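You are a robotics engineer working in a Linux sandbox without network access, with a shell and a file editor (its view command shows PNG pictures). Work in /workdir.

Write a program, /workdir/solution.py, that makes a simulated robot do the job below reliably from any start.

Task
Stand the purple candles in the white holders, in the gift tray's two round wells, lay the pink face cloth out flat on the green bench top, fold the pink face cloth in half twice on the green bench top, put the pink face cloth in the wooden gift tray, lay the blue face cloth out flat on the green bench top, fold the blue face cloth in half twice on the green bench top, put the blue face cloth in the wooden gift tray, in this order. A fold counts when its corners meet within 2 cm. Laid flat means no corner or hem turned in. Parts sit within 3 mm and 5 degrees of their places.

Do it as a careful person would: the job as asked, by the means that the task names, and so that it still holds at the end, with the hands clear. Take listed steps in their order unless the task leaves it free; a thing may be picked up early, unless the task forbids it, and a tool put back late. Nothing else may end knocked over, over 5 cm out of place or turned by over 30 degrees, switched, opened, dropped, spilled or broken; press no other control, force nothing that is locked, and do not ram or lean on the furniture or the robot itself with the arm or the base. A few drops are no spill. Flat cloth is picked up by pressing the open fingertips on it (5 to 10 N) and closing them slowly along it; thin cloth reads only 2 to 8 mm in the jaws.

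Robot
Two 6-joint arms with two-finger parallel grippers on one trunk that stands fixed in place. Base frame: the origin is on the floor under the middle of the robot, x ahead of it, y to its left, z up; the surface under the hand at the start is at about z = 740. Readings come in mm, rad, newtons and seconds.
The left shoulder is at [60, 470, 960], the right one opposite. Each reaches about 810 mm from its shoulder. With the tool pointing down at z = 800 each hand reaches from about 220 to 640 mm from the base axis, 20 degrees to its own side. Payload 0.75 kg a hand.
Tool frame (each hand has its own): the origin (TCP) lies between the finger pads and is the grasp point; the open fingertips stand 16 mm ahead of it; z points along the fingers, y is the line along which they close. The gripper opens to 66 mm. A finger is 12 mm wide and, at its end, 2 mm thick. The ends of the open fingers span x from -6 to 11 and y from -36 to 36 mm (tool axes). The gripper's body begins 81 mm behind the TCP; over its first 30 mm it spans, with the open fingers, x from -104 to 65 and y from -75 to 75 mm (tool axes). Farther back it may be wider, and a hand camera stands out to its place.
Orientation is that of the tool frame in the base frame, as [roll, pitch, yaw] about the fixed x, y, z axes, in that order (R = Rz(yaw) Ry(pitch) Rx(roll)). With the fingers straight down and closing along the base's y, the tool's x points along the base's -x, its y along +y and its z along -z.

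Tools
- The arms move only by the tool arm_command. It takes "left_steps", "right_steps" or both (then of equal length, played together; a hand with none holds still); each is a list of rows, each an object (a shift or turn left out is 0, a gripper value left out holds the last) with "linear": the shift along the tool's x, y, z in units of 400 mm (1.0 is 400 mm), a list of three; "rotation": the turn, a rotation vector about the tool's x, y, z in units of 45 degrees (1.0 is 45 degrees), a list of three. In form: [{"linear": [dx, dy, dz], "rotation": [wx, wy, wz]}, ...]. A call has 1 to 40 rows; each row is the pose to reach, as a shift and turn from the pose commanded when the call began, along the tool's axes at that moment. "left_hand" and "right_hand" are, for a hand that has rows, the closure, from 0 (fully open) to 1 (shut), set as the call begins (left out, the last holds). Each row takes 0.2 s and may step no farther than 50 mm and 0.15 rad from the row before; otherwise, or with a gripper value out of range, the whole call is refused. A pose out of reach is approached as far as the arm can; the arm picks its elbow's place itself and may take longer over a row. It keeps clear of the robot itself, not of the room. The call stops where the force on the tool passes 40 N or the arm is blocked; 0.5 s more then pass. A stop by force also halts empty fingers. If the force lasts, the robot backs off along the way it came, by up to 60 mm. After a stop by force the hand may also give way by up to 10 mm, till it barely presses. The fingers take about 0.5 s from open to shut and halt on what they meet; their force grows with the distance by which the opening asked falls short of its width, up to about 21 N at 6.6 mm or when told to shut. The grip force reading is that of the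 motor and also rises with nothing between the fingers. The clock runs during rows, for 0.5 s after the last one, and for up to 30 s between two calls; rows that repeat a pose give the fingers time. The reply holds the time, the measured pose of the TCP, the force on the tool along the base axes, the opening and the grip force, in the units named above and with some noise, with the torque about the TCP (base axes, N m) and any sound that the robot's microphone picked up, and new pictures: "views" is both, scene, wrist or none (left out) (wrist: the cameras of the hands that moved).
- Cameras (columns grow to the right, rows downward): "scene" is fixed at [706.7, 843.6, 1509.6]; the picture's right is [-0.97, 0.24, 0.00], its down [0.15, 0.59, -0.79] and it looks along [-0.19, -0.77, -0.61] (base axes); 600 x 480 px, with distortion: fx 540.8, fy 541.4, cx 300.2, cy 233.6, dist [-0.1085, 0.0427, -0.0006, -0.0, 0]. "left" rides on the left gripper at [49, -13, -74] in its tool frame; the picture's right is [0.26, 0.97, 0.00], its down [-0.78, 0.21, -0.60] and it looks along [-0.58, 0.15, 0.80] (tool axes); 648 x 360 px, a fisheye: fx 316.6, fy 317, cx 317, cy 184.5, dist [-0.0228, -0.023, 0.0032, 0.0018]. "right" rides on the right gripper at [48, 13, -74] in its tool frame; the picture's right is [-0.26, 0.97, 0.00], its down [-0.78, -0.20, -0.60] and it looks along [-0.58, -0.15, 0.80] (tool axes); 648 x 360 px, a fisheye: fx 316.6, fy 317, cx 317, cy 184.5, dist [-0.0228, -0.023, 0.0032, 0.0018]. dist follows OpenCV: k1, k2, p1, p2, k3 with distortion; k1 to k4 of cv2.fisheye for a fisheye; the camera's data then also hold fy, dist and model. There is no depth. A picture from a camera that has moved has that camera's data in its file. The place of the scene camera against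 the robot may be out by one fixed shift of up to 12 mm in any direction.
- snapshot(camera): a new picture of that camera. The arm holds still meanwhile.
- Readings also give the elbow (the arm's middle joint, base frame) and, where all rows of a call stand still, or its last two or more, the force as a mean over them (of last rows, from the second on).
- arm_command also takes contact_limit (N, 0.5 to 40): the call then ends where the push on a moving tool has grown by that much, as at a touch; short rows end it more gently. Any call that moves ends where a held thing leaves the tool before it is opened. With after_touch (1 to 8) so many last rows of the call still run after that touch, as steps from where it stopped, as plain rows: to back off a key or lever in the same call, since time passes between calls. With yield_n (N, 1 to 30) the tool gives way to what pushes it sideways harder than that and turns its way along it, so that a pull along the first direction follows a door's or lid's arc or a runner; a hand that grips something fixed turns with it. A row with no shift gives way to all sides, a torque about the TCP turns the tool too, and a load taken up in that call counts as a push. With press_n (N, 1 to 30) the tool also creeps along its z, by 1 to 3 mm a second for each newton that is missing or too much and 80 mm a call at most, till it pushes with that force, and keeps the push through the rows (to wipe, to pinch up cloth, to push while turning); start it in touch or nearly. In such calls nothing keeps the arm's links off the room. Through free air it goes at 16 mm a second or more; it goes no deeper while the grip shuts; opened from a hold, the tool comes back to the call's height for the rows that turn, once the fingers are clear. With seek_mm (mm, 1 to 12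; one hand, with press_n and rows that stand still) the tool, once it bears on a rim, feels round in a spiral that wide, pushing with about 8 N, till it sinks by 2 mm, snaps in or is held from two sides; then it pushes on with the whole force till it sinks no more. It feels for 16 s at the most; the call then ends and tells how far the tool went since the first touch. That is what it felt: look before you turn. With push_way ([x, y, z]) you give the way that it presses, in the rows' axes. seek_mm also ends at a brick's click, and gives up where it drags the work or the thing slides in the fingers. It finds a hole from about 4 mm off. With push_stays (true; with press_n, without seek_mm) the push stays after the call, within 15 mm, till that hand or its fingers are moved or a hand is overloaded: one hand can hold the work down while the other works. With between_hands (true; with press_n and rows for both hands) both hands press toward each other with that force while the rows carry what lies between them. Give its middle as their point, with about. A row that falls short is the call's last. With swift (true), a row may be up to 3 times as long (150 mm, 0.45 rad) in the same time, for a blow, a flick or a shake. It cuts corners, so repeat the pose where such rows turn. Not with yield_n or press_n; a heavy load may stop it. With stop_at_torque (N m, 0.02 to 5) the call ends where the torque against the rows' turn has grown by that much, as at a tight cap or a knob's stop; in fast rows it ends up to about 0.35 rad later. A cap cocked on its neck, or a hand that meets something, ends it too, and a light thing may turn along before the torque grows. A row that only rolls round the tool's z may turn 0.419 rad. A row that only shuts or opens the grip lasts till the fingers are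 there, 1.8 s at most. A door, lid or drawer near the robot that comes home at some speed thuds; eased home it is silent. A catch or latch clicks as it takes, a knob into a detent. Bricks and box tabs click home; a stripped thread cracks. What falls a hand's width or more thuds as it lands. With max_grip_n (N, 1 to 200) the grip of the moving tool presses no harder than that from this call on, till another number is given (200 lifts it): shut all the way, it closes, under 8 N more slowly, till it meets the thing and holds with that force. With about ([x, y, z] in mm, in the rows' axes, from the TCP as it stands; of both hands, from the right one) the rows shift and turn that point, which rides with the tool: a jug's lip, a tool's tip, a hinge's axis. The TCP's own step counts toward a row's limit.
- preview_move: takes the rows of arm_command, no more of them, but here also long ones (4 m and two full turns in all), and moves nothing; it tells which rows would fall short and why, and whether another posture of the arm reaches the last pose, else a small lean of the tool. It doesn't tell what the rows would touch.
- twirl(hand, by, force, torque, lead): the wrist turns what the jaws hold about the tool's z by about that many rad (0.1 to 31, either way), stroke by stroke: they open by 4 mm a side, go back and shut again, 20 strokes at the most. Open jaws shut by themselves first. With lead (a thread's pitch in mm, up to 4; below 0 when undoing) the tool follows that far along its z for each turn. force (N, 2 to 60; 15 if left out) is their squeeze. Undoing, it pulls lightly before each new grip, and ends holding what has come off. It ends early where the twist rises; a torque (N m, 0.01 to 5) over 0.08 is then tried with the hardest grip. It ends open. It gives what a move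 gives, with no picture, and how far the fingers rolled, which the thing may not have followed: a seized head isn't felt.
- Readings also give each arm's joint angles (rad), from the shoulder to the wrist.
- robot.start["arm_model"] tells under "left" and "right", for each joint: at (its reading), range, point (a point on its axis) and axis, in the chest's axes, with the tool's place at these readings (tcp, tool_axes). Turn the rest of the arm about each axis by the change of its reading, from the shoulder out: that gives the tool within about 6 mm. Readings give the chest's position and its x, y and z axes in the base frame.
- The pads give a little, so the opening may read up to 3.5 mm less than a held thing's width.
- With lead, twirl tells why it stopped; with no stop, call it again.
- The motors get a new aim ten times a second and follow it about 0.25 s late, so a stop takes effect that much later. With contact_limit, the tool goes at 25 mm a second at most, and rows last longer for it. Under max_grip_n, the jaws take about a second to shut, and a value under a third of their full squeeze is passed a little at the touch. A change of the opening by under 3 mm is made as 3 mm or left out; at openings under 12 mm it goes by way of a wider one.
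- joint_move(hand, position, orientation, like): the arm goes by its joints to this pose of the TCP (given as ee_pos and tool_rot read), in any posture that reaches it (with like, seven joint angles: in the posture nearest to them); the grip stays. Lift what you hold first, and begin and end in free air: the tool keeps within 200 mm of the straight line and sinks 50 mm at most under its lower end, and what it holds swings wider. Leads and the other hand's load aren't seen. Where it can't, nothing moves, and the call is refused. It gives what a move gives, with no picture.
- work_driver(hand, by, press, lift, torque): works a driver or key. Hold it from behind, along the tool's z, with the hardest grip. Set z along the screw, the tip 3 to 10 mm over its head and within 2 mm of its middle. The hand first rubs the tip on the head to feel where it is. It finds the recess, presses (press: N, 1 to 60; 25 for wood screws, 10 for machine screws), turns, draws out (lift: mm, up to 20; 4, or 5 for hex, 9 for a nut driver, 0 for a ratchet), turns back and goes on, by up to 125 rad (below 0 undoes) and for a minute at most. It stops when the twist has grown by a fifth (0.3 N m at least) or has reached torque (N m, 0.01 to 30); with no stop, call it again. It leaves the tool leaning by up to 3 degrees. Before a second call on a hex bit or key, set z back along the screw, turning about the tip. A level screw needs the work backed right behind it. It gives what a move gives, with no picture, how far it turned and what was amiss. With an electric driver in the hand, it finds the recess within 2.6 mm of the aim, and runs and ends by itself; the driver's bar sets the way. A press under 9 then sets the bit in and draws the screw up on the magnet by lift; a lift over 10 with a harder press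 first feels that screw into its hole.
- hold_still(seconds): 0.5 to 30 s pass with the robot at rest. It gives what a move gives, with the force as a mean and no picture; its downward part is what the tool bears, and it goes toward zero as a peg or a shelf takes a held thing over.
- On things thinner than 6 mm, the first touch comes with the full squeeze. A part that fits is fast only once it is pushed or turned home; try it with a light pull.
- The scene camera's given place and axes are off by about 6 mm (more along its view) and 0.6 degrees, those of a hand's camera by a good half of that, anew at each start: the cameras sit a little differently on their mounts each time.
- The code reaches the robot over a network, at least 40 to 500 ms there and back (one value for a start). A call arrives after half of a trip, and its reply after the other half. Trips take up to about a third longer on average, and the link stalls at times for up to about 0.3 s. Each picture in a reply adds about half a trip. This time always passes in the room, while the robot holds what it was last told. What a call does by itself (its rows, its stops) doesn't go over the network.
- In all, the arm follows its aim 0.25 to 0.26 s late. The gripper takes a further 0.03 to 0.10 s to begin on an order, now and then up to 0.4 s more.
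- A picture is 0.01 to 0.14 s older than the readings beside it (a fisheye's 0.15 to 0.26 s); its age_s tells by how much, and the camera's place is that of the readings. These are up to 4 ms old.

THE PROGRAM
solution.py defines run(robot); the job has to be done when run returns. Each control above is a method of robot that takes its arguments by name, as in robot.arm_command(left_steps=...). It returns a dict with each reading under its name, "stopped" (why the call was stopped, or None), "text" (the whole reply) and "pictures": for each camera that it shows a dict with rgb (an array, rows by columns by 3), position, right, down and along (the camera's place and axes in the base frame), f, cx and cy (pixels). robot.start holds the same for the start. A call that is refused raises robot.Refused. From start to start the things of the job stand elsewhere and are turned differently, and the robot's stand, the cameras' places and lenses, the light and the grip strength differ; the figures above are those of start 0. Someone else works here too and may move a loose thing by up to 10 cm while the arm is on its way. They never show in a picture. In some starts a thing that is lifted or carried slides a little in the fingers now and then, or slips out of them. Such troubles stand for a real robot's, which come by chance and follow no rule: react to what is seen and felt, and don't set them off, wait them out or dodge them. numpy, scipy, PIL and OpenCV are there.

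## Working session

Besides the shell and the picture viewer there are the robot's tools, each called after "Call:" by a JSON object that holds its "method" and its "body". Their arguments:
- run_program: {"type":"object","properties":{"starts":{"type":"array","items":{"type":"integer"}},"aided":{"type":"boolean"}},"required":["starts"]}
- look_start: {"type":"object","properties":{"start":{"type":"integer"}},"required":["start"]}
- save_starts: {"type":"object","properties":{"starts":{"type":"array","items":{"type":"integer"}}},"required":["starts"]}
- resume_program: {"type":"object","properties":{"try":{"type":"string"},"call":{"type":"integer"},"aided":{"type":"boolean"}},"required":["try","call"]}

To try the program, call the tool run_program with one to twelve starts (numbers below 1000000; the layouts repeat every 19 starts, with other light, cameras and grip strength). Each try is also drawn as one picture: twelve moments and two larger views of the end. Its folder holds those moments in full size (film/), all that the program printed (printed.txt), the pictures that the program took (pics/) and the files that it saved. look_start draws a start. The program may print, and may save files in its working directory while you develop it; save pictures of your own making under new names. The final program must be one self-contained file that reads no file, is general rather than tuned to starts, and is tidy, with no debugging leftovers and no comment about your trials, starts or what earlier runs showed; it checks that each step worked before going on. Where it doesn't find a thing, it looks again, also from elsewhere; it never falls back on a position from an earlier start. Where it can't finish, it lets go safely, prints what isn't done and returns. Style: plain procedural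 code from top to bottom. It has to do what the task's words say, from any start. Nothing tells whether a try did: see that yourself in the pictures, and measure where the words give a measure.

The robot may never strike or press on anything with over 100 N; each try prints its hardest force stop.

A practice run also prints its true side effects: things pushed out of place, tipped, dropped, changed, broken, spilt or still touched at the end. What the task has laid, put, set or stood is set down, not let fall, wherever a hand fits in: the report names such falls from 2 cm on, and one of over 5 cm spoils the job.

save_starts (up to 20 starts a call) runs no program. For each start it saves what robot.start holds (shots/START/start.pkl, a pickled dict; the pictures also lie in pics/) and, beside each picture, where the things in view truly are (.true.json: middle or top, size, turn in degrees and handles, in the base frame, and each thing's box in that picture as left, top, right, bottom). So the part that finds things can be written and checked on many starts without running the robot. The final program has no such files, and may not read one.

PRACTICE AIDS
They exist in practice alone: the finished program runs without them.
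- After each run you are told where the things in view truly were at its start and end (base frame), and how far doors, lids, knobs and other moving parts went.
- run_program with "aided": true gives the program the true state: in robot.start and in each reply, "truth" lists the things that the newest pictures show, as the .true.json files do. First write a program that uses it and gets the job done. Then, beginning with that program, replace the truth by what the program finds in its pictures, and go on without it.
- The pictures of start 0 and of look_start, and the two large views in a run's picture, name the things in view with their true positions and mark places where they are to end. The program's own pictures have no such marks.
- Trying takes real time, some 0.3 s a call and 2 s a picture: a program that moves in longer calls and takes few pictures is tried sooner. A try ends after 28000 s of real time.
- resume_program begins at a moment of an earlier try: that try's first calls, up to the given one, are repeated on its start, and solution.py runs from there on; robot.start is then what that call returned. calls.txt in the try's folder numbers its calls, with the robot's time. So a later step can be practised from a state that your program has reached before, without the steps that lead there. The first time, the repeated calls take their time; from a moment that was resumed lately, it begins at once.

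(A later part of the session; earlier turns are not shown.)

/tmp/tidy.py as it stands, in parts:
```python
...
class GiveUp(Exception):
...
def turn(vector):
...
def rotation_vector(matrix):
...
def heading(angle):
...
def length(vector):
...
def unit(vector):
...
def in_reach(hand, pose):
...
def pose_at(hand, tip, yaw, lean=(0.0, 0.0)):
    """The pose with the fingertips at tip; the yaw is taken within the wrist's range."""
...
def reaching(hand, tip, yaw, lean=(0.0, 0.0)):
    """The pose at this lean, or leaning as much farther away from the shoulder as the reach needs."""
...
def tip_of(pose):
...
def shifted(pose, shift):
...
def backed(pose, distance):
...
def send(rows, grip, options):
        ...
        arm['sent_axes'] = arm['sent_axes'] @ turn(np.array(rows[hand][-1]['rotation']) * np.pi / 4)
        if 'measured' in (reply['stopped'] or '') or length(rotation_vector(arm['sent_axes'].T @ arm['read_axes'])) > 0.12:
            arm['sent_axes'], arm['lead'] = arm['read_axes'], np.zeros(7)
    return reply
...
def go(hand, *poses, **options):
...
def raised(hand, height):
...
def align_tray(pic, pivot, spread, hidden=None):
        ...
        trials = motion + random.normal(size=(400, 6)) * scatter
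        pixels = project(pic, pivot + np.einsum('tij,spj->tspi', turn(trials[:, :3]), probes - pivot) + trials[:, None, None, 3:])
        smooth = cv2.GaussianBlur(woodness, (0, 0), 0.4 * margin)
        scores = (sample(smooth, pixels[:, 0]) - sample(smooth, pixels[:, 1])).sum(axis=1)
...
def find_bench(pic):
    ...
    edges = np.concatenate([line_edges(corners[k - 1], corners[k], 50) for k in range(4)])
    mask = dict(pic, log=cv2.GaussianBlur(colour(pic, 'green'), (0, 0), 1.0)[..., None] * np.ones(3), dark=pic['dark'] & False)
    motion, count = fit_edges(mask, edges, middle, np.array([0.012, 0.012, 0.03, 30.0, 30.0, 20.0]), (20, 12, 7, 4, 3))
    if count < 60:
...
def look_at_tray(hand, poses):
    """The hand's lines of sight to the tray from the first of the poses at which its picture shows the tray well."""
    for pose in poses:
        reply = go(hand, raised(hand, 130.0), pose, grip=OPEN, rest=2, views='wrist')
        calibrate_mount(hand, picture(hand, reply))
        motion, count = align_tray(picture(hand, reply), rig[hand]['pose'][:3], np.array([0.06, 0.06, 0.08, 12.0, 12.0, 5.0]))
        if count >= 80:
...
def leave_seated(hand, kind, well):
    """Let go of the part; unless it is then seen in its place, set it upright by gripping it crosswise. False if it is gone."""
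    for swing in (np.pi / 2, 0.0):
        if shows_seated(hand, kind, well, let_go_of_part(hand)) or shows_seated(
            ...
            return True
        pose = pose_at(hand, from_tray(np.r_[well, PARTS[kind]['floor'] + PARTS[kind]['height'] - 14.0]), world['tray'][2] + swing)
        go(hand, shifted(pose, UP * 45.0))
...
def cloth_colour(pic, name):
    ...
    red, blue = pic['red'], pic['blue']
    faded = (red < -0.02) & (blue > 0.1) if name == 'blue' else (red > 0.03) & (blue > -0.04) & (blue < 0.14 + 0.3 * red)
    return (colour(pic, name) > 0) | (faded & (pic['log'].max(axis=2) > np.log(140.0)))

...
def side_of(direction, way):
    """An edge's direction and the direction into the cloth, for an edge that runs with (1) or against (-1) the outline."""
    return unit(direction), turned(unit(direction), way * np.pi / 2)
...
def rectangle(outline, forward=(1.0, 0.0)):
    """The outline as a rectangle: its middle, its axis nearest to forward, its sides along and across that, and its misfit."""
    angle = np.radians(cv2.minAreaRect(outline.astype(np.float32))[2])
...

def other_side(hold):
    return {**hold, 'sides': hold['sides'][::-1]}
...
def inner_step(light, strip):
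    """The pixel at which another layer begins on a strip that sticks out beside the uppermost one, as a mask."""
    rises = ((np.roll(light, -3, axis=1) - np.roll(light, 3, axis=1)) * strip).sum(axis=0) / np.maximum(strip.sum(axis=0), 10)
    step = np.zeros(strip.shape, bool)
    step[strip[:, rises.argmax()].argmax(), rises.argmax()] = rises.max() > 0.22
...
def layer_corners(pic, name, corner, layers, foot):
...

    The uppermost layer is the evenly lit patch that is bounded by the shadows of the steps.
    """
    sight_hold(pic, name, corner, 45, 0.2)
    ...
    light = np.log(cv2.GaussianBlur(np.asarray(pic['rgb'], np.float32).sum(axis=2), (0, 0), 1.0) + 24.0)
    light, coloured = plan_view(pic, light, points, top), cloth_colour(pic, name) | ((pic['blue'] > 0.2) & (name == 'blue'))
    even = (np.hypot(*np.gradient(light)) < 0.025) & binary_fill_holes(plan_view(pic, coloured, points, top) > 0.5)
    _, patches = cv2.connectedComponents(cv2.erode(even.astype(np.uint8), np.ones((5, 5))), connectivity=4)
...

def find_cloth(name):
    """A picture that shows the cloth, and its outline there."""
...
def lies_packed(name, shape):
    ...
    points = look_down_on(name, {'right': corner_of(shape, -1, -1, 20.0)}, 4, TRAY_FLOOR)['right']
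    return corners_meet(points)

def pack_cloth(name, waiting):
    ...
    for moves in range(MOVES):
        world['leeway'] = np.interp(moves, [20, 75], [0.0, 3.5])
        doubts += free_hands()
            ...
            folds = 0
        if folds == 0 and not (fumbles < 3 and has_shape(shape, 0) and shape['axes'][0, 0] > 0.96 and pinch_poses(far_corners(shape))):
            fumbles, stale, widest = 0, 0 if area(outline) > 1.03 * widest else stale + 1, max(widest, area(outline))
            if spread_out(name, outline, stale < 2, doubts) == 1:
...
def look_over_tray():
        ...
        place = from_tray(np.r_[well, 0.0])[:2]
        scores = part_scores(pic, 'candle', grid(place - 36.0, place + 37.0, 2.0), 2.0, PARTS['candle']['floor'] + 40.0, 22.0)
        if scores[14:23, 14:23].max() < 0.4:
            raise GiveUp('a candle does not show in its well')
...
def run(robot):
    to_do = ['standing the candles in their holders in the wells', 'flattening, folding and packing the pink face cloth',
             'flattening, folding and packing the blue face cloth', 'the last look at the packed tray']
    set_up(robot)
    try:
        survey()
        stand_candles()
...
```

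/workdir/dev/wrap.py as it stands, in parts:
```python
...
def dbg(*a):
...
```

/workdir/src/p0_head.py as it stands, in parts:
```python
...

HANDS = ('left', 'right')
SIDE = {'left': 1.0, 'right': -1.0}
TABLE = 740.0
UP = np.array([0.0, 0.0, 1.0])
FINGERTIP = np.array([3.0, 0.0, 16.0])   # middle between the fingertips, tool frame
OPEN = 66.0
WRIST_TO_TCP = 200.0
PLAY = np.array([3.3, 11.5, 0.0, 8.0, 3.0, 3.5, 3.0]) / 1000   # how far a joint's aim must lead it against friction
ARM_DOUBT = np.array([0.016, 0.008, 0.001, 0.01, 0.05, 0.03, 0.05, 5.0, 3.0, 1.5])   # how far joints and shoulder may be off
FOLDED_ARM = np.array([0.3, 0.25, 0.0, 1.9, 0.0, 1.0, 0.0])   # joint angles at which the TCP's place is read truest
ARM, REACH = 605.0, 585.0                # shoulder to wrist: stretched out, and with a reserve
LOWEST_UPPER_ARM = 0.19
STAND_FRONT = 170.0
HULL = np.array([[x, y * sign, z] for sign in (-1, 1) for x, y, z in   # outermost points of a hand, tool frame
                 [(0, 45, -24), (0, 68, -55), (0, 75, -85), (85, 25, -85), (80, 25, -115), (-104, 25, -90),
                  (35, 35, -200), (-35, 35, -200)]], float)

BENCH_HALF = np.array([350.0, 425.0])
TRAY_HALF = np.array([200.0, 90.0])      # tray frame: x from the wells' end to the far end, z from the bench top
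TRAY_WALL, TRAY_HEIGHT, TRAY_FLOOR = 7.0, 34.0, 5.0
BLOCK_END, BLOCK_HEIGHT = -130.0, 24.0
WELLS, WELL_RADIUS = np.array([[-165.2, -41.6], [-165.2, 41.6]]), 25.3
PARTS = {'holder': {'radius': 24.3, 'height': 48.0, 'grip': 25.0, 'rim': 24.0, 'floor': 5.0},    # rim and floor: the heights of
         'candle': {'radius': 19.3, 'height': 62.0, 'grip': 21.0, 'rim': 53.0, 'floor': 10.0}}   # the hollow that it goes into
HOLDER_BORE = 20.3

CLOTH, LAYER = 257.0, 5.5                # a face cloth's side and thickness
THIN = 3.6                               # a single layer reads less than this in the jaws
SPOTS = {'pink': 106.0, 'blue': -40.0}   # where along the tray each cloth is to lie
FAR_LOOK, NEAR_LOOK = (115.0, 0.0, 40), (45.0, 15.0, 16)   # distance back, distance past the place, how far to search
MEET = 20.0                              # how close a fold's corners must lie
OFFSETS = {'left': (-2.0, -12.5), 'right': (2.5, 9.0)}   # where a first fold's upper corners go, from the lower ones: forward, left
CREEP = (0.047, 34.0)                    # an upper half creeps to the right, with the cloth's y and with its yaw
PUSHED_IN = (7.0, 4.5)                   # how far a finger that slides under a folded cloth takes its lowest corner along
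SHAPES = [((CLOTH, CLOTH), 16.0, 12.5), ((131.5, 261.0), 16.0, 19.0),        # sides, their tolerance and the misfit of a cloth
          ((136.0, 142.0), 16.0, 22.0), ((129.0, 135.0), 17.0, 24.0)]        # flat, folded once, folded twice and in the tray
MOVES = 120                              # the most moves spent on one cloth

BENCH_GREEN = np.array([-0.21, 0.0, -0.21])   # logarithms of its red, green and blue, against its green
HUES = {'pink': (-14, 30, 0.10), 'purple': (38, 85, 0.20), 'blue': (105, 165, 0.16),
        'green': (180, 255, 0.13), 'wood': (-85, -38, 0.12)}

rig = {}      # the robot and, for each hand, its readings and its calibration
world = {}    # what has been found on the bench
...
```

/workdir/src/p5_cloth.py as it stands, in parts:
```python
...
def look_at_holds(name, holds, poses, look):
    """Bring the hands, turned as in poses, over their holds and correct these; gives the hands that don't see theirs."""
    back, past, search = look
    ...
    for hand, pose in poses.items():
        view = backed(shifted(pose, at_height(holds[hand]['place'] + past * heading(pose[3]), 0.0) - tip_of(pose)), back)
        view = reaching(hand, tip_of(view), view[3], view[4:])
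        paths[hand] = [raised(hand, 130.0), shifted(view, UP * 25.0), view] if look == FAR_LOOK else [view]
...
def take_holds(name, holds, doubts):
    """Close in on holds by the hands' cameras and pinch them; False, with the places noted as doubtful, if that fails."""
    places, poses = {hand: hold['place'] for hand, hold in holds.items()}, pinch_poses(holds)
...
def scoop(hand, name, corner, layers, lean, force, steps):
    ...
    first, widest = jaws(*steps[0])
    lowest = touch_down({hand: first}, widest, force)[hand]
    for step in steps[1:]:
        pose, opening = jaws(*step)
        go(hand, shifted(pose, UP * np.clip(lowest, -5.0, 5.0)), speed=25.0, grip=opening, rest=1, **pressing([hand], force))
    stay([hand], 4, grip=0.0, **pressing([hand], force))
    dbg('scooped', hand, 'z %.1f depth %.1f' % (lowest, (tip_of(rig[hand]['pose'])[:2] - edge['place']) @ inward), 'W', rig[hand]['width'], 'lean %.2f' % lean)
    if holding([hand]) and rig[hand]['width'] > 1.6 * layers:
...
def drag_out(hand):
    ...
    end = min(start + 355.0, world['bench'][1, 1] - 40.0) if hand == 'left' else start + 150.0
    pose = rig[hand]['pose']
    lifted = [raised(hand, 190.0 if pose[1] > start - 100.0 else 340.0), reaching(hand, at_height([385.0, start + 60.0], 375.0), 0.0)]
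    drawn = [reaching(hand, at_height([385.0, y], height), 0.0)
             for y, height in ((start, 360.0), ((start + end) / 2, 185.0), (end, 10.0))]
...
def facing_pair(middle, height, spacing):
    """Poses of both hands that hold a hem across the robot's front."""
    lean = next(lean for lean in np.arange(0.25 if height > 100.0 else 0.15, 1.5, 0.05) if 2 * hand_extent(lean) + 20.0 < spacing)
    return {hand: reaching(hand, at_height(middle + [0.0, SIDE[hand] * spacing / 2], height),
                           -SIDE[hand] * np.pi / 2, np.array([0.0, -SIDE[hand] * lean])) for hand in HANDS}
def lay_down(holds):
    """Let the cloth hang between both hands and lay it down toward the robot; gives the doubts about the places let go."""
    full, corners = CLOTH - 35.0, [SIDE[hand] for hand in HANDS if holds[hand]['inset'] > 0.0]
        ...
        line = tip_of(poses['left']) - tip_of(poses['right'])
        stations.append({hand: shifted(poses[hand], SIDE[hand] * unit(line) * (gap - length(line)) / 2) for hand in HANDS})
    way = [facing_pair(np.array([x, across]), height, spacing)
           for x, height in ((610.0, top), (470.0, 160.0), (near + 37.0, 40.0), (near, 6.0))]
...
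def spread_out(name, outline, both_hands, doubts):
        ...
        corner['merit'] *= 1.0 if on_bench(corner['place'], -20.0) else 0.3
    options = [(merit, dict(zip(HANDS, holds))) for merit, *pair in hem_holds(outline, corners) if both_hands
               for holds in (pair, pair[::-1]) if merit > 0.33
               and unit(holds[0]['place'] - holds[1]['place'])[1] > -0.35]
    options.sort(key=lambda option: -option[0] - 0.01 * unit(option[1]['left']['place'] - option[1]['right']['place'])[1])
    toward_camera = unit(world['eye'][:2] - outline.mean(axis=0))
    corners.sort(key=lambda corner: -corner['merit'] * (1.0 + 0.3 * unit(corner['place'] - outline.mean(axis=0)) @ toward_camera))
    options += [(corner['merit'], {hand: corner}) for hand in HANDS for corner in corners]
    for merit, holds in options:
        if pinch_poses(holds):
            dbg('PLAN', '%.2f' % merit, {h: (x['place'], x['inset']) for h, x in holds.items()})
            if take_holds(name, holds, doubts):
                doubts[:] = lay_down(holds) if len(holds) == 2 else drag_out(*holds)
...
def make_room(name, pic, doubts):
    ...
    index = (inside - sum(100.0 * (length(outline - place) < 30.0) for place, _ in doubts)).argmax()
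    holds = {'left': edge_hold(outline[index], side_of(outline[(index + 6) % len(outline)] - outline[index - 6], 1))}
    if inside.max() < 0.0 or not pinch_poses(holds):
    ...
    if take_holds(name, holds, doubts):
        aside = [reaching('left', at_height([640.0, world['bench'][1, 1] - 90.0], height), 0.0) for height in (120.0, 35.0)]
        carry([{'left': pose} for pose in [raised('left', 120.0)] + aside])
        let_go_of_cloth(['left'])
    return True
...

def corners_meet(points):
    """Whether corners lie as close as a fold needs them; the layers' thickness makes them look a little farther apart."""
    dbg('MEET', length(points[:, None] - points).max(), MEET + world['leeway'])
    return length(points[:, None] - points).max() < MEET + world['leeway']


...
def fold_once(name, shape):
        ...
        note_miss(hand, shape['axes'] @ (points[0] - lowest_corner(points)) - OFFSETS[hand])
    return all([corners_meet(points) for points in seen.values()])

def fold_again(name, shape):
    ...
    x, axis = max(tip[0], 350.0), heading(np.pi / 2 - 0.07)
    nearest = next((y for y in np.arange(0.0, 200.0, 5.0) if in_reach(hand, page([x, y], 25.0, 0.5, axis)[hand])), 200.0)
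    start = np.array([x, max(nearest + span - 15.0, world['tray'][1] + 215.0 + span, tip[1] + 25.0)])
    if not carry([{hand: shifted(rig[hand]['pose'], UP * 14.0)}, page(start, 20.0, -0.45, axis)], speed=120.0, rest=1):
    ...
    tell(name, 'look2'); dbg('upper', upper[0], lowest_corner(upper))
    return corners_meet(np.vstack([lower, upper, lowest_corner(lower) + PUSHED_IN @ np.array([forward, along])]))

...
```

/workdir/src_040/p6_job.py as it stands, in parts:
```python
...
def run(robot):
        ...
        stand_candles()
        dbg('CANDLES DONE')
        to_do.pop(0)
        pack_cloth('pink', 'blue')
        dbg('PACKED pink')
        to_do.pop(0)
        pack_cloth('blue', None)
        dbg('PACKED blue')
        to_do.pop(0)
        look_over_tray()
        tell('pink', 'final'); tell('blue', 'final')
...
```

```bash
cd /workdir; python3 - <<'EOF'
def sub(p,a,b):
    p='src/'+p; s=open(p).read(); assert s.count(a)==1,(p,a,s.count(a)); open(p,'w').write(s.replace(a,b))
s=open('src/p0_head.py').read()
head=s[:s.index("HANDS = ")]; tail=s[s.index("rig = {}"):]
body='''HANDS = ('left', 'right')
SIDE = {'left': 1.0, 'right': -1.0}
TABLE = 740.0
UP = np.array([0.0, 0.0, 1.0])
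FINGERTIP = np.array([3.0, 0.0, 16.0])   # middle between the fingertips, tool frame
OPEN = 66.0
WRIST_TO_TCP = 200.0
ARM, REACH = 605.0, 585.0                # shoulder to wrist: stretched out, and with a reserve
LOWEST_UPPER_ARM = 0.19
STAND_FRONT = 170.0
# How far each joint's aim must lead it against friction.
PLAY = np.array([3.3, 11.5, 0.0, 8.0, 3.0, 3.5, 3.0]) / 1000
# How far the joints' readings and the shoulder's place may be off, and the posture in which this matters least.
ARM_DOUBT = np.array([0.016, 0.008, 0.001, 0.01, 0.05, 0.03, 0.05, 5.0, 3.0, 1.5])
FOLDED_ARM = np.array([0.3, 0.25, 0.0, 1.9, 0.0, 1.0, 0.0])
# The outermost points of a hand, tool frame.
HULL = np.array([[x, y * sign, z] for sign in (-1, 1) for x, y, z in
                 [(0, 45, -24), (0, 68, -55), (0, 75, -85), (85, 25, -85), (80, 25, -115), (-104, 25, -90),
                  (35, 35, -200), (-35, 35, -200)]], float)

BENCH_HALF = np.array([350.0, 425.0])
TRAY_HALF = np.array([200.0, 90.0])      # tray frame: x from the wells' end to the far end, z from the bench top
TRAY_WALL, TRAY_HEIGHT, TRAY_FLOOR = 7.0, 34.0, 5.0
BLOCK_END, BLOCK_HEIGHT = -130.0, 24.0
WELLS, WELL_RADIUS = np.array([[-165.2, -41.6], [-165.2, 41.6]]), 25.3
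HOLDER_BORE = 20.3
# A part is gripped so far below its top; rim and floor are the heights of the hollow that it goes into.
PARTS = {'holder': {'radius': 24.3, 'height': 48.0, 'grip': 25.0, 'rim': 24.0, 'floor': 5.0},
         'candle': {'radius': 19.3, 'height': 62.0, 'grip': 21.0, 'rim': 53.0, 'floor': 10.0}}

CLOTH, LAYER = 257.0, 5.5                # a face cloth's side and thickness
THIN = 3.6                               # a single layer reads less than this in the jaws
SPOTS = {'pink': 106.0, 'blue': -40.0}   # where along the tray each cloth is to lie
MEET = 20.0                              # how close a fold's corners must lie
MOVES = 120                              # the most moves spent on one cloth
# Looks at a hold: the distance back, the distance past the place, how far to search.
FAR_LOOK, NEAR_LOOK = (115.0, 0.0, 40), (45.0, 15.0, 16)
# Where a first fold's upper corners are to lie, from the lower ones (forward, left).
OFFSETS = {'left': (-2.0, -12.5), 'right': (2.5, 9.0)}
# How far an upper half creeps to the right as it is laid, for each mm of the cloth's y and each rad of its yaw.
CREEP = (0.047, 34.0)
# How far a finger that slides under a folded cloth takes the lowest corner along (forward, left).
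PUSHED_IN = (7.0, 4.5)
# The sides, their tolerance and the largest misfit of a cloth: flat, folded once, folded twice and in the tray.
SHAPES = [((CLOTH, CLOTH), 16.0, 12.5), ((131.5, 261.0), 16.0, 19.0),
          ((136.0, 142.0), 16.0, 22.0), ((129.0, 135.0), 17.0, 24.0)]

BENCH_GREEN = np.array([-0.21, 0.0, -0.21])   # logarithms of its red, green and blue, against its green
HUES = {'pink': (-14, 30, 0.10), 'purple': (38, 85, 0.20), 'blue': (105, 165, 0.16),   # from, to, least chroma
        'green': (180, 255, 0.13), 'wood': (-85, -38, 0.12)}

'''
open('src/p0_head.py','w').write(head+body+tail)
sub('p1_motion.py',"""        if 'measured' in (reply['stopped'] or '') or length(rotation_vector(arm['sent_axes'].T @ arm['read_axes'])) > 0.12:
""","""        astray = length(rotation_vector(arm['sent_axes'].T @ arm['read_axes'])) > 0.12
        if astray or 'measured' in (reply['stopped'] or ''):
""")
sub('p2_vision.py',"""        pixels = project(pic, pivot + np.einsum('tij,spj->tspi', turn(trials[:, :3]), probes - pivot) + trials[:, None, None, 3:])
""","""        swung = np.einsum('tij,spj->tspi', turn(trials[:, :3]), probes - pivot)
        pixels = project(pic, pivot + swung + trials[:, None, None, 3:])
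""")
sub('p2_vision.py',"""    mask = dict(pic, log=cv2.GaussianBlur(colour(pic, 'green'), (0, 0), 1.0)[..., None] * np.ones(3), dark=pic['dark'] & False)
""","""    smooth = cv2.GaussianBlur(colour(pic, 'green'), (0, 0), 1.0)
    mask = dict(pic, log=smooth[..., None] * np.ones(3), dark=np.zeros_like(pic['dark']))
""")
sub('p3_parts.py',"""    for pose in poses:
        reply = go(hand, raised(hand, 130.0), pose, grip=OPEN, rest=2, views='wrist')
""","""    spread = np.array([0.06, 0.06, 0.08, 12.0, 12.0, 5.0])
    for pose in poses:
        reply = go(hand, raised(hand, 130.0), pose, grip=OPEN, rest=2, views='wrist')
""")
sub('p3_parts.py',"rig[hand]['pose'][:3], np.array([0.06, 0.06, 0.08, 12.0, 12.0, 5.0]))","rig[hand]['pose'][:3], spread)")
sub('p3_parts.py','''    """Let go of the part; unless it is then seen in its place, set it upright by gripping it crosswise. False if it is gone."""
''','''    """Let go of the part and, unless it shows in its place, right it by a crosswise grip; False if it is gone."""
    grip = from_tray(np.r_[well, PARTS[kind]['floor'] + PARTS[kind]['height'] - 14.0])
''')
sub('p3_parts.py',"pose_at(hand, from_tray(np.r_[well, PARTS[kind]['floor'] + PARTS[kind]['height'] - 14.0]), world['tray'][2] + swing)","pose_at(hand, grip, world['tray'][2] + swing)")
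sub('p4_seecloth.py',"""    faded = (red < -0.02) & (blue > 0.1) if name == 'blue' else (red > 0.03) & (blue > -0.04) & (blue < 0.14 + 0.3 * red)
""","""    if name == 'blue':
        faded = (red < -0.02) & (blue > 0.1)
    else:
        faded = (red > 0.03) & (blue > -0.04) & (blue < 0.14 + 0.3 * red)
""")
sub('p4_seecloth.py',"An edge's direction and the direction into the cloth, for an edge that runs with (1) or against (-1) the outline.","The directions along an edge and into the cloth; the edge runs with (1) or against (-1) the outline.")
sub('p4_seecloth.py',"The outline as a rectangle: its middle, its axis nearest to forward, its sides along and across that, and its misfit.","The outline as a rectangle: its middle, its axes (forward, left), its sides along these, and its misfit.")
sub('p4_seecloth.py',"""    rises = ((np.roll(light, -3, axis=1) - np.roll(light, 3, axis=1)) * strip).sum(axis=0) / np.maximum(strip.sum(axis=0), 10)
""","""    slope = np.roll(light, -3, axis=1) - np.roll(light, 3, axis=1)
    rises = (slope * strip).sum(axis=0) / np.maximum(strip.sum(axis=0), 10)
""")
sub('p4_seecloth.py',"""    light, coloured = plan_view(pic, light, points, top), cloth_colour(pic, name) | ((pic['blue'] > 0.2) & (name == 'blue'))
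""","""    light = plan_view(pic, light, points, top)
    coloured = cloth_colour(pic, name) | ((pic['blue'] > 0.2) & (name == 'blue'))
""")
sub('p4_seecloth.py',"""def other_side(hold):""","""def outline_hold(outline, index):
    return edge_hold(outline[index], side_of(outline[(index + 6) % len(outline)] - outline[index - 6], 1))


def other_side(hold):""")
sub('p4_seecloth.py',"    The uppermost layer is the evenly lit patch","    The corner is put where the picture shows it. The uppermost layer is the evenly lit patch")
sub('p4_seecloth.py',"the evenly lit patch that is bounded by the shadows of the steps.","the evenly lit patch that is bounded by\n    the shadows of the steps.")
p='p5_cloth.py'
sub(p,"Bring the hands, turned as in poses, over their holds and correct these; gives the hands that don't see theirs.","Bring the hands, turned as in poses, over their holds and correct these; gives the hands that see none.")
sub(p,"""        view = backed(shifted(pose, at_height(holds[hand]['place'] + past * heading(pose[3]), 0.0) - tip_of(pose)), back)
""","""        aim = at_height(holds[hand]['place'] + past * heading(pose[3]), 0.0)
        view = backed(shifted(pose, aim - tip_of(pose)), back)
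""")
sub(p,"Close in on holds by the hands' cameras and pinch them; False, with the places noted as doubtful, if that fails.","Close in on holds by the hands' cameras and pinch them; if that fails, note the places as doubtful.")
sub(p,"""    lowest = touch_down({hand: first}, widest, force)[hand]
""","""    level = np.clip(touch_down({hand: first}, widest, force)[hand], -5.0, 5.0)
""")
sub(p,"shifted(pose, UP * np.clip(lowest, -5.0, 5.0))","shifted(pose, UP * level)")
sub(p,"% (lowest, (tip_of","% (level, (tip_of")
sub(p,"""    pose = rig[hand]['pose']
    lifted = [raised(hand, 190.0 if pose[1] > start - 100.0 else 340.0), reaching(hand, at_height([385.0, start + 60.0], 375.0), 0.0)]
""","""    lifted = [raised(hand, 190.0 if rig[hand]['pose'][1] > start - 100.0 else 340.0),
              reaching(hand, at_height([385.0, start + 60.0], 375.0), 0.0)]
""")
sub(p,"""    lean = next(lean for lean in np.arange(0.25 if height > 100.0 else 0.15, 1.5, 0.05) if 2 * hand_extent(lean) + 20.0 < spacing)
""","""    leans = np.arange(0.25 if height > 100.0 else 0.15, 1.5, 0.05)
    lean = next(lean for lean in leans if 2 * hand_extent(lean) + 20.0 < spacing)
""")
sub(p,"Let the cloth hang between both hands and lay it down toward the robot; gives the doubts about the places let go.","Hang the cloth between both hands and lay it down toward the robot; gives the doubts about the places let go.")
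sub(p,"""        stations.append({hand: shifted(poses[hand], SIDE[hand] * unit(line) * (gap - length(line)) / 2) for hand in HANDS})
""","""        outward = unit(line) * (gap - length(line)) / 2
        stations.append({hand: shifted(poses[hand], SIDE[hand] * outward) for hand in HANDS})
""")
sub(p,"""    options = [(merit, dict(zip(HANDS, holds))) for merit, *pair in hem_holds(outline, corners) if both_hands
               for holds in (pair, pair[::-1]) if merit > 0.33
               and unit(holds[0]['place'] - holds[1]['place'])[1] > -0.35]
    options.sort(key=lambda option: -option[0] - 0.01 * unit(option[1]['left']['place'] - option[1]['right']['place'])[1])
    toward_camera = unit(world['eye'][:2] - outline.mean(axis=0))
    corners.sort(key=lambda corner: -corner['merit'] * (1.0 + 0.3 * unit(corner['place'] - outline.mean(axis=0)) @ toward_camera))
    options += [(corner['merit'], {hand: corner}) for hand in HANDS for corner in corners]
    for merit, holds in options:
        if pinch_poses(holds):
            dbg('PLAN', '%.2f' % merit, {h: (x['place'], x['inset']) for h, x in holds.items()})
""","""    hems = []
    for merit, *pair in hem_holds(outline, corners):
        for left, right in (pair, pair[::-1]):
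            uncrossed = unit(left['place'] - right['place'])[1]
            if both_hands and merit > 0.33 and uncrossed > -0.35:
                hems.append((merit + 0.01 * uncrossed, {'left': left, 'right': right}))
    middle = outline.mean(axis=0)
    toward_camera = unit(world['eye'][:2] - middle)
    corners.sort(key=lambda corner: -corner['merit'] * (1.0 + 0.3 * unit(corner['place'] - middle) @ toward_camera))
    edges = [outline_hold(outline, index) for index in range(0, len(outline), 15)]
    options = [holds for _, holds in sorted(hems, key=lambda hem: -hem[0])]
    options += [{hand: hold} for choice in (corners, edges) for hand in HANDS for hold in choice]
    for holds in options:
        if pinch_poses(holds):
            dbg('PLAN', 0, {h: (x['place'], x['inset']) for h, x in holds.items()})
""")
sub(p,"holds = {'left': edge_hold(outline[index], side_of(outline[(index + 6) % len(outline)] - outline[index - 6], 1))}","holds = {'left': outline_hold(outline, index)}")
sub(p,"""        aside = [reaching('left', at_height([640.0, world['bench'][1, 1] - 90.0], height), 0.0) for height in (120.0, 35.0)]
        carry([{'left': pose} for pose in [raised('left', 120.0)] + aside])
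""","""        aside = [640.0, world['bench'][1, 1] - 90.0]
        way = [raised('left', 120.0)] + [reaching('left', at_height(aside, height), 0.0) for height in (120.0, 35.0)]
        carry([{'left': pose} for pose in way])
""")
sub(p,'''    """Whether corners lie as close as a fold needs them; the layers' thickness makes them look a little farther apart."""
    dbg('MEET', length(points[:, None] - points).max(), MEET + world['leeway'])
    return length(points[:, None] - points).max() < MEET + world['leeway']
''','''    """Whether corners lie as close as a fold needs them; the layers' thickness makes them look a little wider apart."""
    apart = length(points[:, None] - points).max()
    dbg('MEET', apart, MEET + world['leeway'])
    if apart >= MEET + world['leeway']:
        print('The corners look %.0f mm apart; doing it over.' % apart)
    return apart < MEET + world['leeway']
''')
sub(p,"""    nearest = next((y for y in np.arange(0.0, 200.0, 5.0) if in_reach(hand, page([x, y], 25.0, 0.5, axis)[hand])), 200.0)
""","""    nearest = next((y for y in range(0, 200, 5) if in_reach(hand, page([x, y], 25.0, 0.5, axis)[hand])), 200.0)
""")
p='p6_job.py'
sub(p,"""        if folds == 0 and not (fumbles < 3 and has_shape(shape, 0) and shape['axes'][0, 0] > 0.96 and pinch_poses(far_corners(shape))):
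""","""        if folds == 0 and (fumbles == 3 or not ready_to_fold(shape)):
""")
sub(p,"""def find_cloth(name):""","""def ready_to_fold(shape):
    \"\"\"Whether a cloth lies flat and square to the robot, with both far corners in reach.\"\"\"
    return has_shape(shape, 0) and shape['axes'][0, 0] > 0.96 and pinch_poses(far_corners(shape)) is not None


def find_cloth(name):""")
sub(p,"""        scores = part_scores(pic, 'candle', grid(place - 36.0, place + 37.0, 2.0), 2.0, PARTS['candle']['floor'] + 40.0, 22.0)
""","""        points = grid(place - 36.0, place + 37.0, 2.0)
        scores = part_scores(pic, 'candle', points, 2.0, PARTS['candle']['floor'] + 40.0, 22.0)
""")
sub(p,"""    to_do = ['standing the candles in their holders in the wells', 'flattening, folding and packing the pink face cloth',
             'flattening, folding and packing the blue face cloth', 'the last look at the packed tray']
""","""    to_do = ['standing the candles in their holders in the wells',
             'flattening, folding and packing the pink face cloth',
             'flattening, folding and packing the blue face cloth',
             'the last look at the packed tray']
""")
sub(p,"""        dbg('CANDLES DONE')
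        to_do.pop(0)
""","""        dbg('CANDLES DONE')
        print('Done: %s.' % to_do.pop(0))
""")
sub(p,"""        dbg('PACKED pink')
        to_do.pop(0)
""","""        dbg('PACKED pink')
        print('Done: %s.' % to_do.pop(0))
""")
sub(p,"""        dbg('PACKED blue')
        to_do.pop(0)
""","""        dbg('PACKED blue')
        print('Done: %s.' % to_do.pop(0))
""")
sub(p,"np.interp(moves, [20, 75], [0.0, 3.5])","np.interp(moves, [30, 85], [0.0, 3.5])")
sub('p5_cloth.py',"def corners_meet(points):","def corners_meet(points, when):")
sub('p5_cloth.py',"print('The corners look %.0f mm apart; doing it over.' % apart)","print('Corners look %.0f mm apart %s; doing it over.' % (apart, when))")
sub('p5_cloth.py',"all([corners_meet(points) for points in seen.values()])","all([corners_meet(points, 'after one fold') for points in seen.values()])")
sub('p5_cloth.py',"""    return corners_meet(np.vstack([lower, upper, lowest_corner(lower) + PUSHED_IN @ np.array([forward, along])]))""","""    pushed_in = lowest_corner(lower) + PUSHED_IN @ np.array([forward, along])
    return corners_meet(np.vstack([lower, upper, pushed_in]), 'after two folds')""")
sub('p6_job.py',"return corners_meet(points)","return corners_meet(points, 'in the tray')")
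s=open('dev/strip.py').read().replace("corners_meet(points) for","corners_meet(points, \\'after one fold\\') for"); open('dev/strip.py','w').write(s)
EOF
./build.sh /dev/null; python3 dev/strip.py /tmp/tidy.py; python3 dev/undef.py /tmp/tidy.py; awk 'length>120{print FNR": "length": "$0}' /tmp/tidy.py; sed -n '/^def fold_once/,$p' /tmp/tidy.py
```

```text
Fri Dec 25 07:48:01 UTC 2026
1787 lines; over 120: 0 over 130: 0 max 120
unused take_holds {'doubts'}
unused top set()
def fold_once(name, shape):
    """Bring the far corners onto the near ones with both hands; False unless they are then seen to meet.

    Drawing the cloth taut first tells how much of it went into the fingers. The upper half is laid a little slack,
    as it becomes the inner one in the second fold, which takes up less cloth.
    """
    holds, (forward, left) = far_corners(shape), shape['axes']
    if not take_holds(name, holds, []):
        return False
    goals = {hand: corner_of(shape, -1, SIDE[hand], hold['inset']) for hand, hold in holds.items()}
    creep = CREEP @ np.array([shape['middle'][1] + 10.0, bearing(forward)])
    extra = {hand: correction(hand) + [4.0 * np.clip(rig[hand]['width'], 2.0, 4.5) - 17.4 - 1.5 * SIDE[hand], creep]
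             for hand in HANDS}
    taut = {hand: reaching(hand, at_height(tip_of(rig[hand]['pose'])[:2] + 18.0 * forward, 9.0), rig[hand]['pose'][3],
                           rig[hand]['pose'][4:]) for hand in HANDS}
    if carry([taut], speed=60.0) is None:
        return False
    starts = {hand: rig[hand]['pose'] for hand in HANDS}
    for hand, goal in goals.items():
        goal['place'] += holds[hand]['place'] - far_corners(shape)[hand]['place'] + 38.0 * forward

    def station(share, height, twist=0.0, slack=0.0):
        poses = {}
        for hand, goal in goals.items():
            start, tip, along = starts[hand], tip_of(starts[hand])[:2], goal['sides'][0][0]
            gathered = np.clip(CLOTH - (tip - goal['place']) @ forward, 8.0, 42.0)
            end = (goal['place'] + goal['inset'] * along + gathered * forward + extra[hand] @ shape['axes']
                   + slack * (26.5 * along - 4.0 * left))
            yaw = start[3] + min(1.0, 2 * share) * wrap(bearing(along) - start[3])
            poses[hand] = reaching(hand, at_height(tip * (1 - share) + end * share, height), yaw - SIDE[hand] * twist,
                                   start[4:] * (1 - share) + 0.28 * heading(yaw) * share)
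        return poses

    arc = [(0.06, 38.0), (0.25, 82.0), (0.5, 98.0, 0.1), (0.7, 86.0, 0.25), (0.83, 62.0, 0.35)]
    reply = carry([station(*step) for step in arc], speed=120.0, rest=2, views='wrist')
    if reply is None:
        return False
    expected = [goal['place'] for goal in goals.values()]
    for hand, goal in goals.items():
        sight_hold(picture(hand, reply), name, goal, 26, 0.2, 0.7)
    lag = np.subtract(expected, [goal['place'] for goal in goals.values()]).mean(axis=0) @ forward
    for hand in HANDS:
        extra[hand][0] -= np.clip(lag - 1.0, -6.0, 6.0)   # corners that lag behind were not drawn quite taut
    if carry([station(0.96, 28.0, 0.0, 1.0), station(1.0, 13.0, 0.0, 1.0)], speed=60.0, rest=1) is None:
        return False
    let_go_of_cloth(HANDS, 30.0)
    seen = look_down_on(name, goals, 2)
    for hand, points in seen.items():
        note_miss(hand, shape['axes'] @ (points[0] - lowest_corner(points)) - OFFSETS[hand])
    return all(corners_meet(points, 'after one fold') for points in seen.values())


def fold_again(name, shape):
    """Draw the strip to the left and turn its left half over like a page; False unless all corners are seen to meet."""
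    hand, lean, held = 'left', 0.15, corner_of(shape, -1, 1, 38.0)
    if not scoop(hand, name, held, 2, lean, 5.5, [(-9.0, 45.0, 6.5)]):
        return False
    tip, span, inset = tip_of(rig[hand]['pose'])[:2], CLOTH - 33.0, held['inset']

    def page(place, height, roll, axis, twist=0.0):
        yaw = bearing(axis) - np.pi / 2 - twist
        return {hand: rolled_pose(hand, at_height(place, height), yaw, lean - 0.5 * twist, roll * axis)}

    x, axis = max(tip[0], 350.0), heading(np.pi / 2 - 0.07)
    nearest = next((y for y in range(0, 200, 5) if in_reach(hand, page([x, y], 25.0, 0.5, axis)[hand])), 200.0)
    start = np.array([x, max(nearest + span - 15.0, world['tray'][1] + 215.0 + span, tip[1] + 25.0)])
    if not carry([{hand: shifted(rig[hand]['pose'], UP * 14.0)}, page(start, 20.0, -0.45, axis)], speed=120.0, rest=1):
        return False
    start = tip_of(rig[hand]['pose'])[:2]

    def tail_at(place):
        along = turned(unit(start - place), np.arcsin(min(1.0, inset / length(start - place))))
        forward = turned(along, -np.pi / 2)
        return {'place': place, 'sides': [(along, forward), (forward, along)], 'inset': inset}

    watched = tail_at(start - span * axis - (inset + 19.0) * turned(axis, -np.pi / 2))
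    lower = look_down_on(name, {'right': watched}, 2)['right']
    park(['right'])
    watched, corner = tail_at(watched['place']), tail_at(watched['place'])
    along, forward = corner['sides'][0]

    def station(share, height, roll, twist=0.0, back=0.0):
        end = corner['place'] + (inset + 4.5) * forward + 38.5 * along
        return page(start + share * (end - start) - back * forward, height, roll, along, twist)

    arc = [(0.06, 42.0, -0.3), (0.25, 78.0, -0.1), (0.5, 92.0, 0.2, 0.1, 9.0), (0.66, 84.0, 0.35, 0.2, 17.0),
           (0.8, 66.0, 0.4, 0.3, 24.0)]
    reply = carry([station(*step) for step in arc], speed=120.0, rest=2, views='wrist')
    if reply is None:
        return False
    sight_hold(picture(hand, reply), name, corner, 18, 0.2, 0.55)
    if carry([station(0.94, 46.0, 0.45, 0.0, 4.0), station(1.0, 36.0, 0.45)], speed=60.0, rest=1) is None:
        return False
    stay([hand], 2, grip=58.0)
    go(hand, station(1.08, 60.0, 0.4)[hand], station(1.1, 90.0, 0.3)[hand], speed=80.0)
    park([hand])
    upper = look_down_on(name, {'right': watched}, 4)['right']
    pushed_in = lowest_corner(lower) + PUSHED_IN @ np.array([forward, along])
    return corners_meet(np.vstack([lower, upper, pushed_in]), 'after two folds')


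def put_in_tray(name, shape):
    """Carry the folded cloth by its open edge and lay it in the tray; False if it didn't get there."""
    find_tray(picture('scene'))
    hand, corner, (forward, inward) = 'right', corner_of(shape, -1, -1, 42.0), shape['axes']
    rise = [(8.0, 22.0, 0.75), (32.0, 68.0, 0.7), (62.0, 117.0, 0.7), (62.0, 165.0, 0.7)]
    way = [(48.0, 165.0, 0.7), (43.0, 117.0, 0.7), (3.0, 72.0, 0.56), (-28.0, 38.0, 0.42), (-42.0, 22.0, 0.42)]
    yaw = world['tray'][2]

    def lifted(inside, height, roll, lean):
        tip = at_height(corner['place'] + corner['inset'] * forward + inside * inward, height)
        return rolled_pose(hand, tip, bearing(forward), lean, roll * inward)

    def station(across, height, roll, lean):
        tip = from_tray([SPOTS[name] + 8.0 - shape['sides'][0] / 2 + corner['inset'], across, height])
        return rolled_pose(hand, tip, yaw, lean, roll * heading(yaw + np.pi / 2))

    def reaches(lean):
        poses = [lifted(45.0 + inside, height, roll, lean) for inside, height, roll in [(-15.0, 10.0, 0.37)] + rise]
        return all(in_reach(hand, pose) for pose in poses + [station(*step, lean) for step in way])

    lean = next(filter(reaches, np.arange(-0.2, 0.7, 0.05)), 0.7)
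    if not scoop(hand, name, corner, 4, lean, 6.0, [(-9.0, 49.0, 24.0), (12.0, 28.0, 23.0), (25.0, 15.0, 16.0)]):
        return False
    depth = (tip_of(rig[hand]['pose'])[:2] - corner['place']) @ inward
    up = [{hand: lifted(depth + inside, height, roll, lean)} for inside, height, roll in rise]
    down = [{hand: station(*step, lean)} for step in way]
    if not (carry(up[:2], speed=80.0, rest=2) and carry(up[2:] + down[:1], speed=120.0, rest=2)
            and carry(down[1:], speed=80.0, rest=1)):
        return False
    stay([hand], 2, grip=34.0)
    go(hand, station(-58.0, 50.0, 0.37, lean), station(-72.0, 100.0, 0.4, lean), speed=80.0)
    return True


def take_out(shape):
    """Pinch a cloth in the tray by its uppermost corner and draw it out on the bench again."""
    tip = at_height(corner_of(shape, -1, -1, 0.0)['place'] + [30.0, 42.0] @ shape['axes'], 18.0)
    go('right', raised('right', 110.0), reaching('right', tip + UP * 90.0, world['tray'][2]))
    touch_down({'right': reaching('right', tip, world['tray'][2])}, 62.0, 7.0)
    stay(['right'], 7, grip=0.0, max_grip_n=7.0, **pressing(['right'], 7.0))
    stay(['right'], 2, grip=0.0, max_grip_n=200.0)
    return drag_out('right') if holding(['right']) else free_hands()


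# ---------------------------------------------------------------- the job

def has_shape(shape, folds):
    """Whether an outline is that of a cloth that lies flat (0 folds) or is folded once or twice."""
    sides, tolerance, misfit = SHAPES[folds]
    return np.abs(shape['sides'] - sides).max() < tolerance and shape['misfit'] < misfit + 1.5 * world['leeway']


def ready_to_fold(shape):
    """Whether a cloth lies flat and square to the robot, with both far corners in reach."""
    return has_shape(shape, 0) and shape['axes'][0, 0] > 0.96 and pinch_poses(far_corners(shape)) is not None


def find_cloth(name):
    """A picture that shows the cloth, and its outline there."""
    for pic in pictures_of_bench():
        outline = cloth_outline(pic, name)
        if outline is not None:
            return pic, outline
    raise GiveUp('the %s face cloth is nowhere to be seen' % name)


def shape_in_tray(name, pic):
    """The rectangle of a cloth that has its middle in the tray, else None."""
    outline = cloth_outline(pic, name, 18.0)
    if outline is None or np.any(np.abs(to_tray(at_height(outline.mean(axis=0), 0.0))[:2]) > TRAY_HALF):
        return None
    beyond = (np.abs(to_tray(at_height(outline, 0.0))[:, :2]) - TRAY_HALF).max()
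    return {**rectangle(outline, heading(world['tray'][2])), 'beyond': beyond}


def lies_packed(name, shape):
    """Whether a cloth lies within the tray's walls, still neatly folded."""
    if not (has_shape(shape, 3) and shape['beyond'] < 5.0 + 2.0 * world['leeway']):
        return False
    points = look_down_on(name, {'right': corner_of(shape, -1, -1, 20.0)}, 4, TRAY_FLOOR)['right']
    return corners_meet(points, 'in the tray')


def pack_cloth(name, waiting):
    """Lay a cloth out flat, fold it twice and put it in the tray; what doesn't come out well is done over."""
    folds, fumbles, doubts, widest, stale, shoves = 0, 0, [], 0.0, 0, 0
    for moves in range(MOVES):
        world['leeway'] = np.interp(moves, [30, 85], [0.0, 3.5])
        doubts += free_hands()
        pic, outline = find_cloth(name)
        if waiting and folds == 0 and shoves < 4 and make_room(waiting, pic, doubts):
            shoves += 1
            continue
        shape = shape_in_tray(name, pic)
        if shape is not None:
            if folds == 3 and lies_packed(name, shape):
                return
            folds, doubts = 0, take_out(shape)
            continue
        shape = rectangle(outline)
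        if folds == 3 or fumbles == 3 or not has_shape(shape, folds):
            folds = 0
        if folds == 0 and (fumbles == 3 or not ready_to_fold(shape)):
            fumbles, stale, widest = 0, 0 if area(outline) > 1.03 * widest else stale + 1, max(widest, area(outline))
            if spread_out(name, outline, stale < 2, doubts) == 1:
                stale, widest = 0, 0.0
            continue
        done = (fold_once, fold_again, put_in_tray)[folds](name, shape)
        folds, fumbles = (folds + 1, 0) if done else (folds, fumbles + 1)
        doubts, widest, stale = [], 0.0, 0
    raise GiveUp('the %s face cloth does not come out neatly' % name)


def look_over_tray():
    """With the hands clear, make sure that the candles and both cloths are in the tray."""
    pic = picture('scene', park(views='scene'))
    find_tray(pic)
    for well in WELLS:
        place = from_tray(np.r_[well, 0.0])[:2]
        points = grid(place - 36.0, place + 37.0, 2.0)
        scores = part_scores(pic, 'candle', points, 2.0, PARTS['candle']['floor'] + 40.0, 22.0)
        if scores[14:23, 14:23].max() < 0.4:
            raise GiveUp('a candle does not show in its well')
    for name in SPOTS:
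        if shape_in_tray(name, pic) is None:
            raise GiveUp('the %s face cloth does not show in the tray' % name)


def let_go_safely():
    """Set down what the hands hold and take them out of the way."""
    for hand in HANDS:
        if any(holds(hand, kind) for kind in PARTS):
            pose = rig[hand]['pose']
            go(hand, shifted(pose, UP * (TABLE + 10.0 - tip_of(pose)[2])), speed=25.0, contact_limit=7.0)
            let_go_of_part(hand)
    free_hands()
    park()


def run(robot):
    to_do = ['standing the candles in their holders in the wells',
             'flattening, folding and packing the pink face cloth',
             'flattening, folding and packing the blue face cloth',
             'the last look at the packed tray']
    set_up(robot)
    try:
        survey()
        stand_candles()
        print('Done: %s.' % to_do.pop(0))
        pack_cloth('pink', 'blue')
        print('Done: %s.' % to_do.pop(0))
        pack_cloth('blue', None)
        print('Done: %s.' % to_do.pop(0))
        look_over_tray()
        print('The gift tray is packed.')
    except (GiveUp, robot.Refused) as problem:
        print('Stopped: %s. Not done: %s.' % (problem, '; '.join(to_do)))
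        let_go_safely()
```

```bash
cd /workdir; ls; ls dev; wc -l src/*.py; cat build.sh
```

```text
__pycache__
build.sh
dev
last.sh
pics
runs
sheet.py
shots
solution.py
src
src_029
src_031
src_036
src_037
src_038
src_039
src_040
start0
tools_sheet.py
view
acts.pkl
c0.py
c1.py
colours.pkl
crop.py
d.sh
e1.py
e2.py
e3.py
e4.py
f1.npy
f2.py
fit_tray.py
fit_views.py
fs.py
fs2.py
fs3.py
geo.py
lg.py
lib0.py
looks.py
mock.py
mv.py
obs.pkl
off.py
p5_midlift.bak
pv.py
sc.py
seq.py
show.py
sm.py
states.pkl
strip.py
t1.py
t10.py
t11.py
t12.py
t13.py
t14.py
t15.py
t16.py
t17.py
t18.py
t19.py
t2.py
t20.py
t21.py
t22.py
t23.py
t24.py
t25.py
t26.py
t27.py
t28.py
t29.py
t3.py
t30.py
t31.py
t32.py
t33.py
t34.py
t35.py
t36.py
t37.py
t38.py
t39.py
t4.py
t40.py
t41.py
t42.py
t43.py
t44.py
t45.py
t46.py
t47.py
t48.py
t49.py
t5.py
t50.py
t51.py
t52.py
t53.py
t54.py
t55.py
t6.py
t60.py
t61.py
t62.py
t63.py
t64.py
t65.py
t66.py
t67.py
t68.py
t69.py
t7.py
t70.py
t71.py
t72.py
t73.py
t74.py
t75.py
t76.py
t77.py
t78.py
t79.py
t8.py
t80.py
t81.py
t82.py
t83.py
t84.py
t85.py
t86.py
t87.py
t88.py
t89.py
t9.py
t90.py
t91.py
t92.py
t93.py
t94.py
t95.py
t96.py
t97.py
t98.py
t99.py
undef.py
views.pkl
vs.py
vs2.py
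wrap.py
x.py
x2.py
x3.py
x4.py
x5.py
x_mid.py
   72 src/p0_head.py
  240 src/p1_motion.py
  372 src/p2_vision.py
  359 src/p3_parts.py
  180 src/p4_seecloth.py
  486 src/p5_cloth.py
  128 src/p6_job.py
 1837 total
#!/bin/bash
# usage: build.sh experiment.py [run call]   (dev build with logging)
cd /workdir; cat src/p*.py $1 dev/wrap.py > solution.py
if [ -n "$2" ]; then python3 - "$2" "$3" >> solution.py <<'PY'
import sys, json, pickle
run, n = 'runs/' + sys.argv[1], int(sys.argv[2])
L = [json.loads(l) for l in open(run + '/log.jsonl')]
e = [x for x in L[:n + 1] if 'rig' in x][-1]
s = int(run.split('start')[1].split('_')[0])
model = e['rig']['left'].get('model') and {h: e['rig'][h]['model'] for h in ('left', 'right')} or pickle.load(open(f'shots/{s % 19}/start.pkl', 'rb'))['arm_model']
print('STATE = ' + repr({'rig': e['rig'], 'world': e['world'], 'model': model}))
PY
fi
python3 -m py_compile solution.py && date
```

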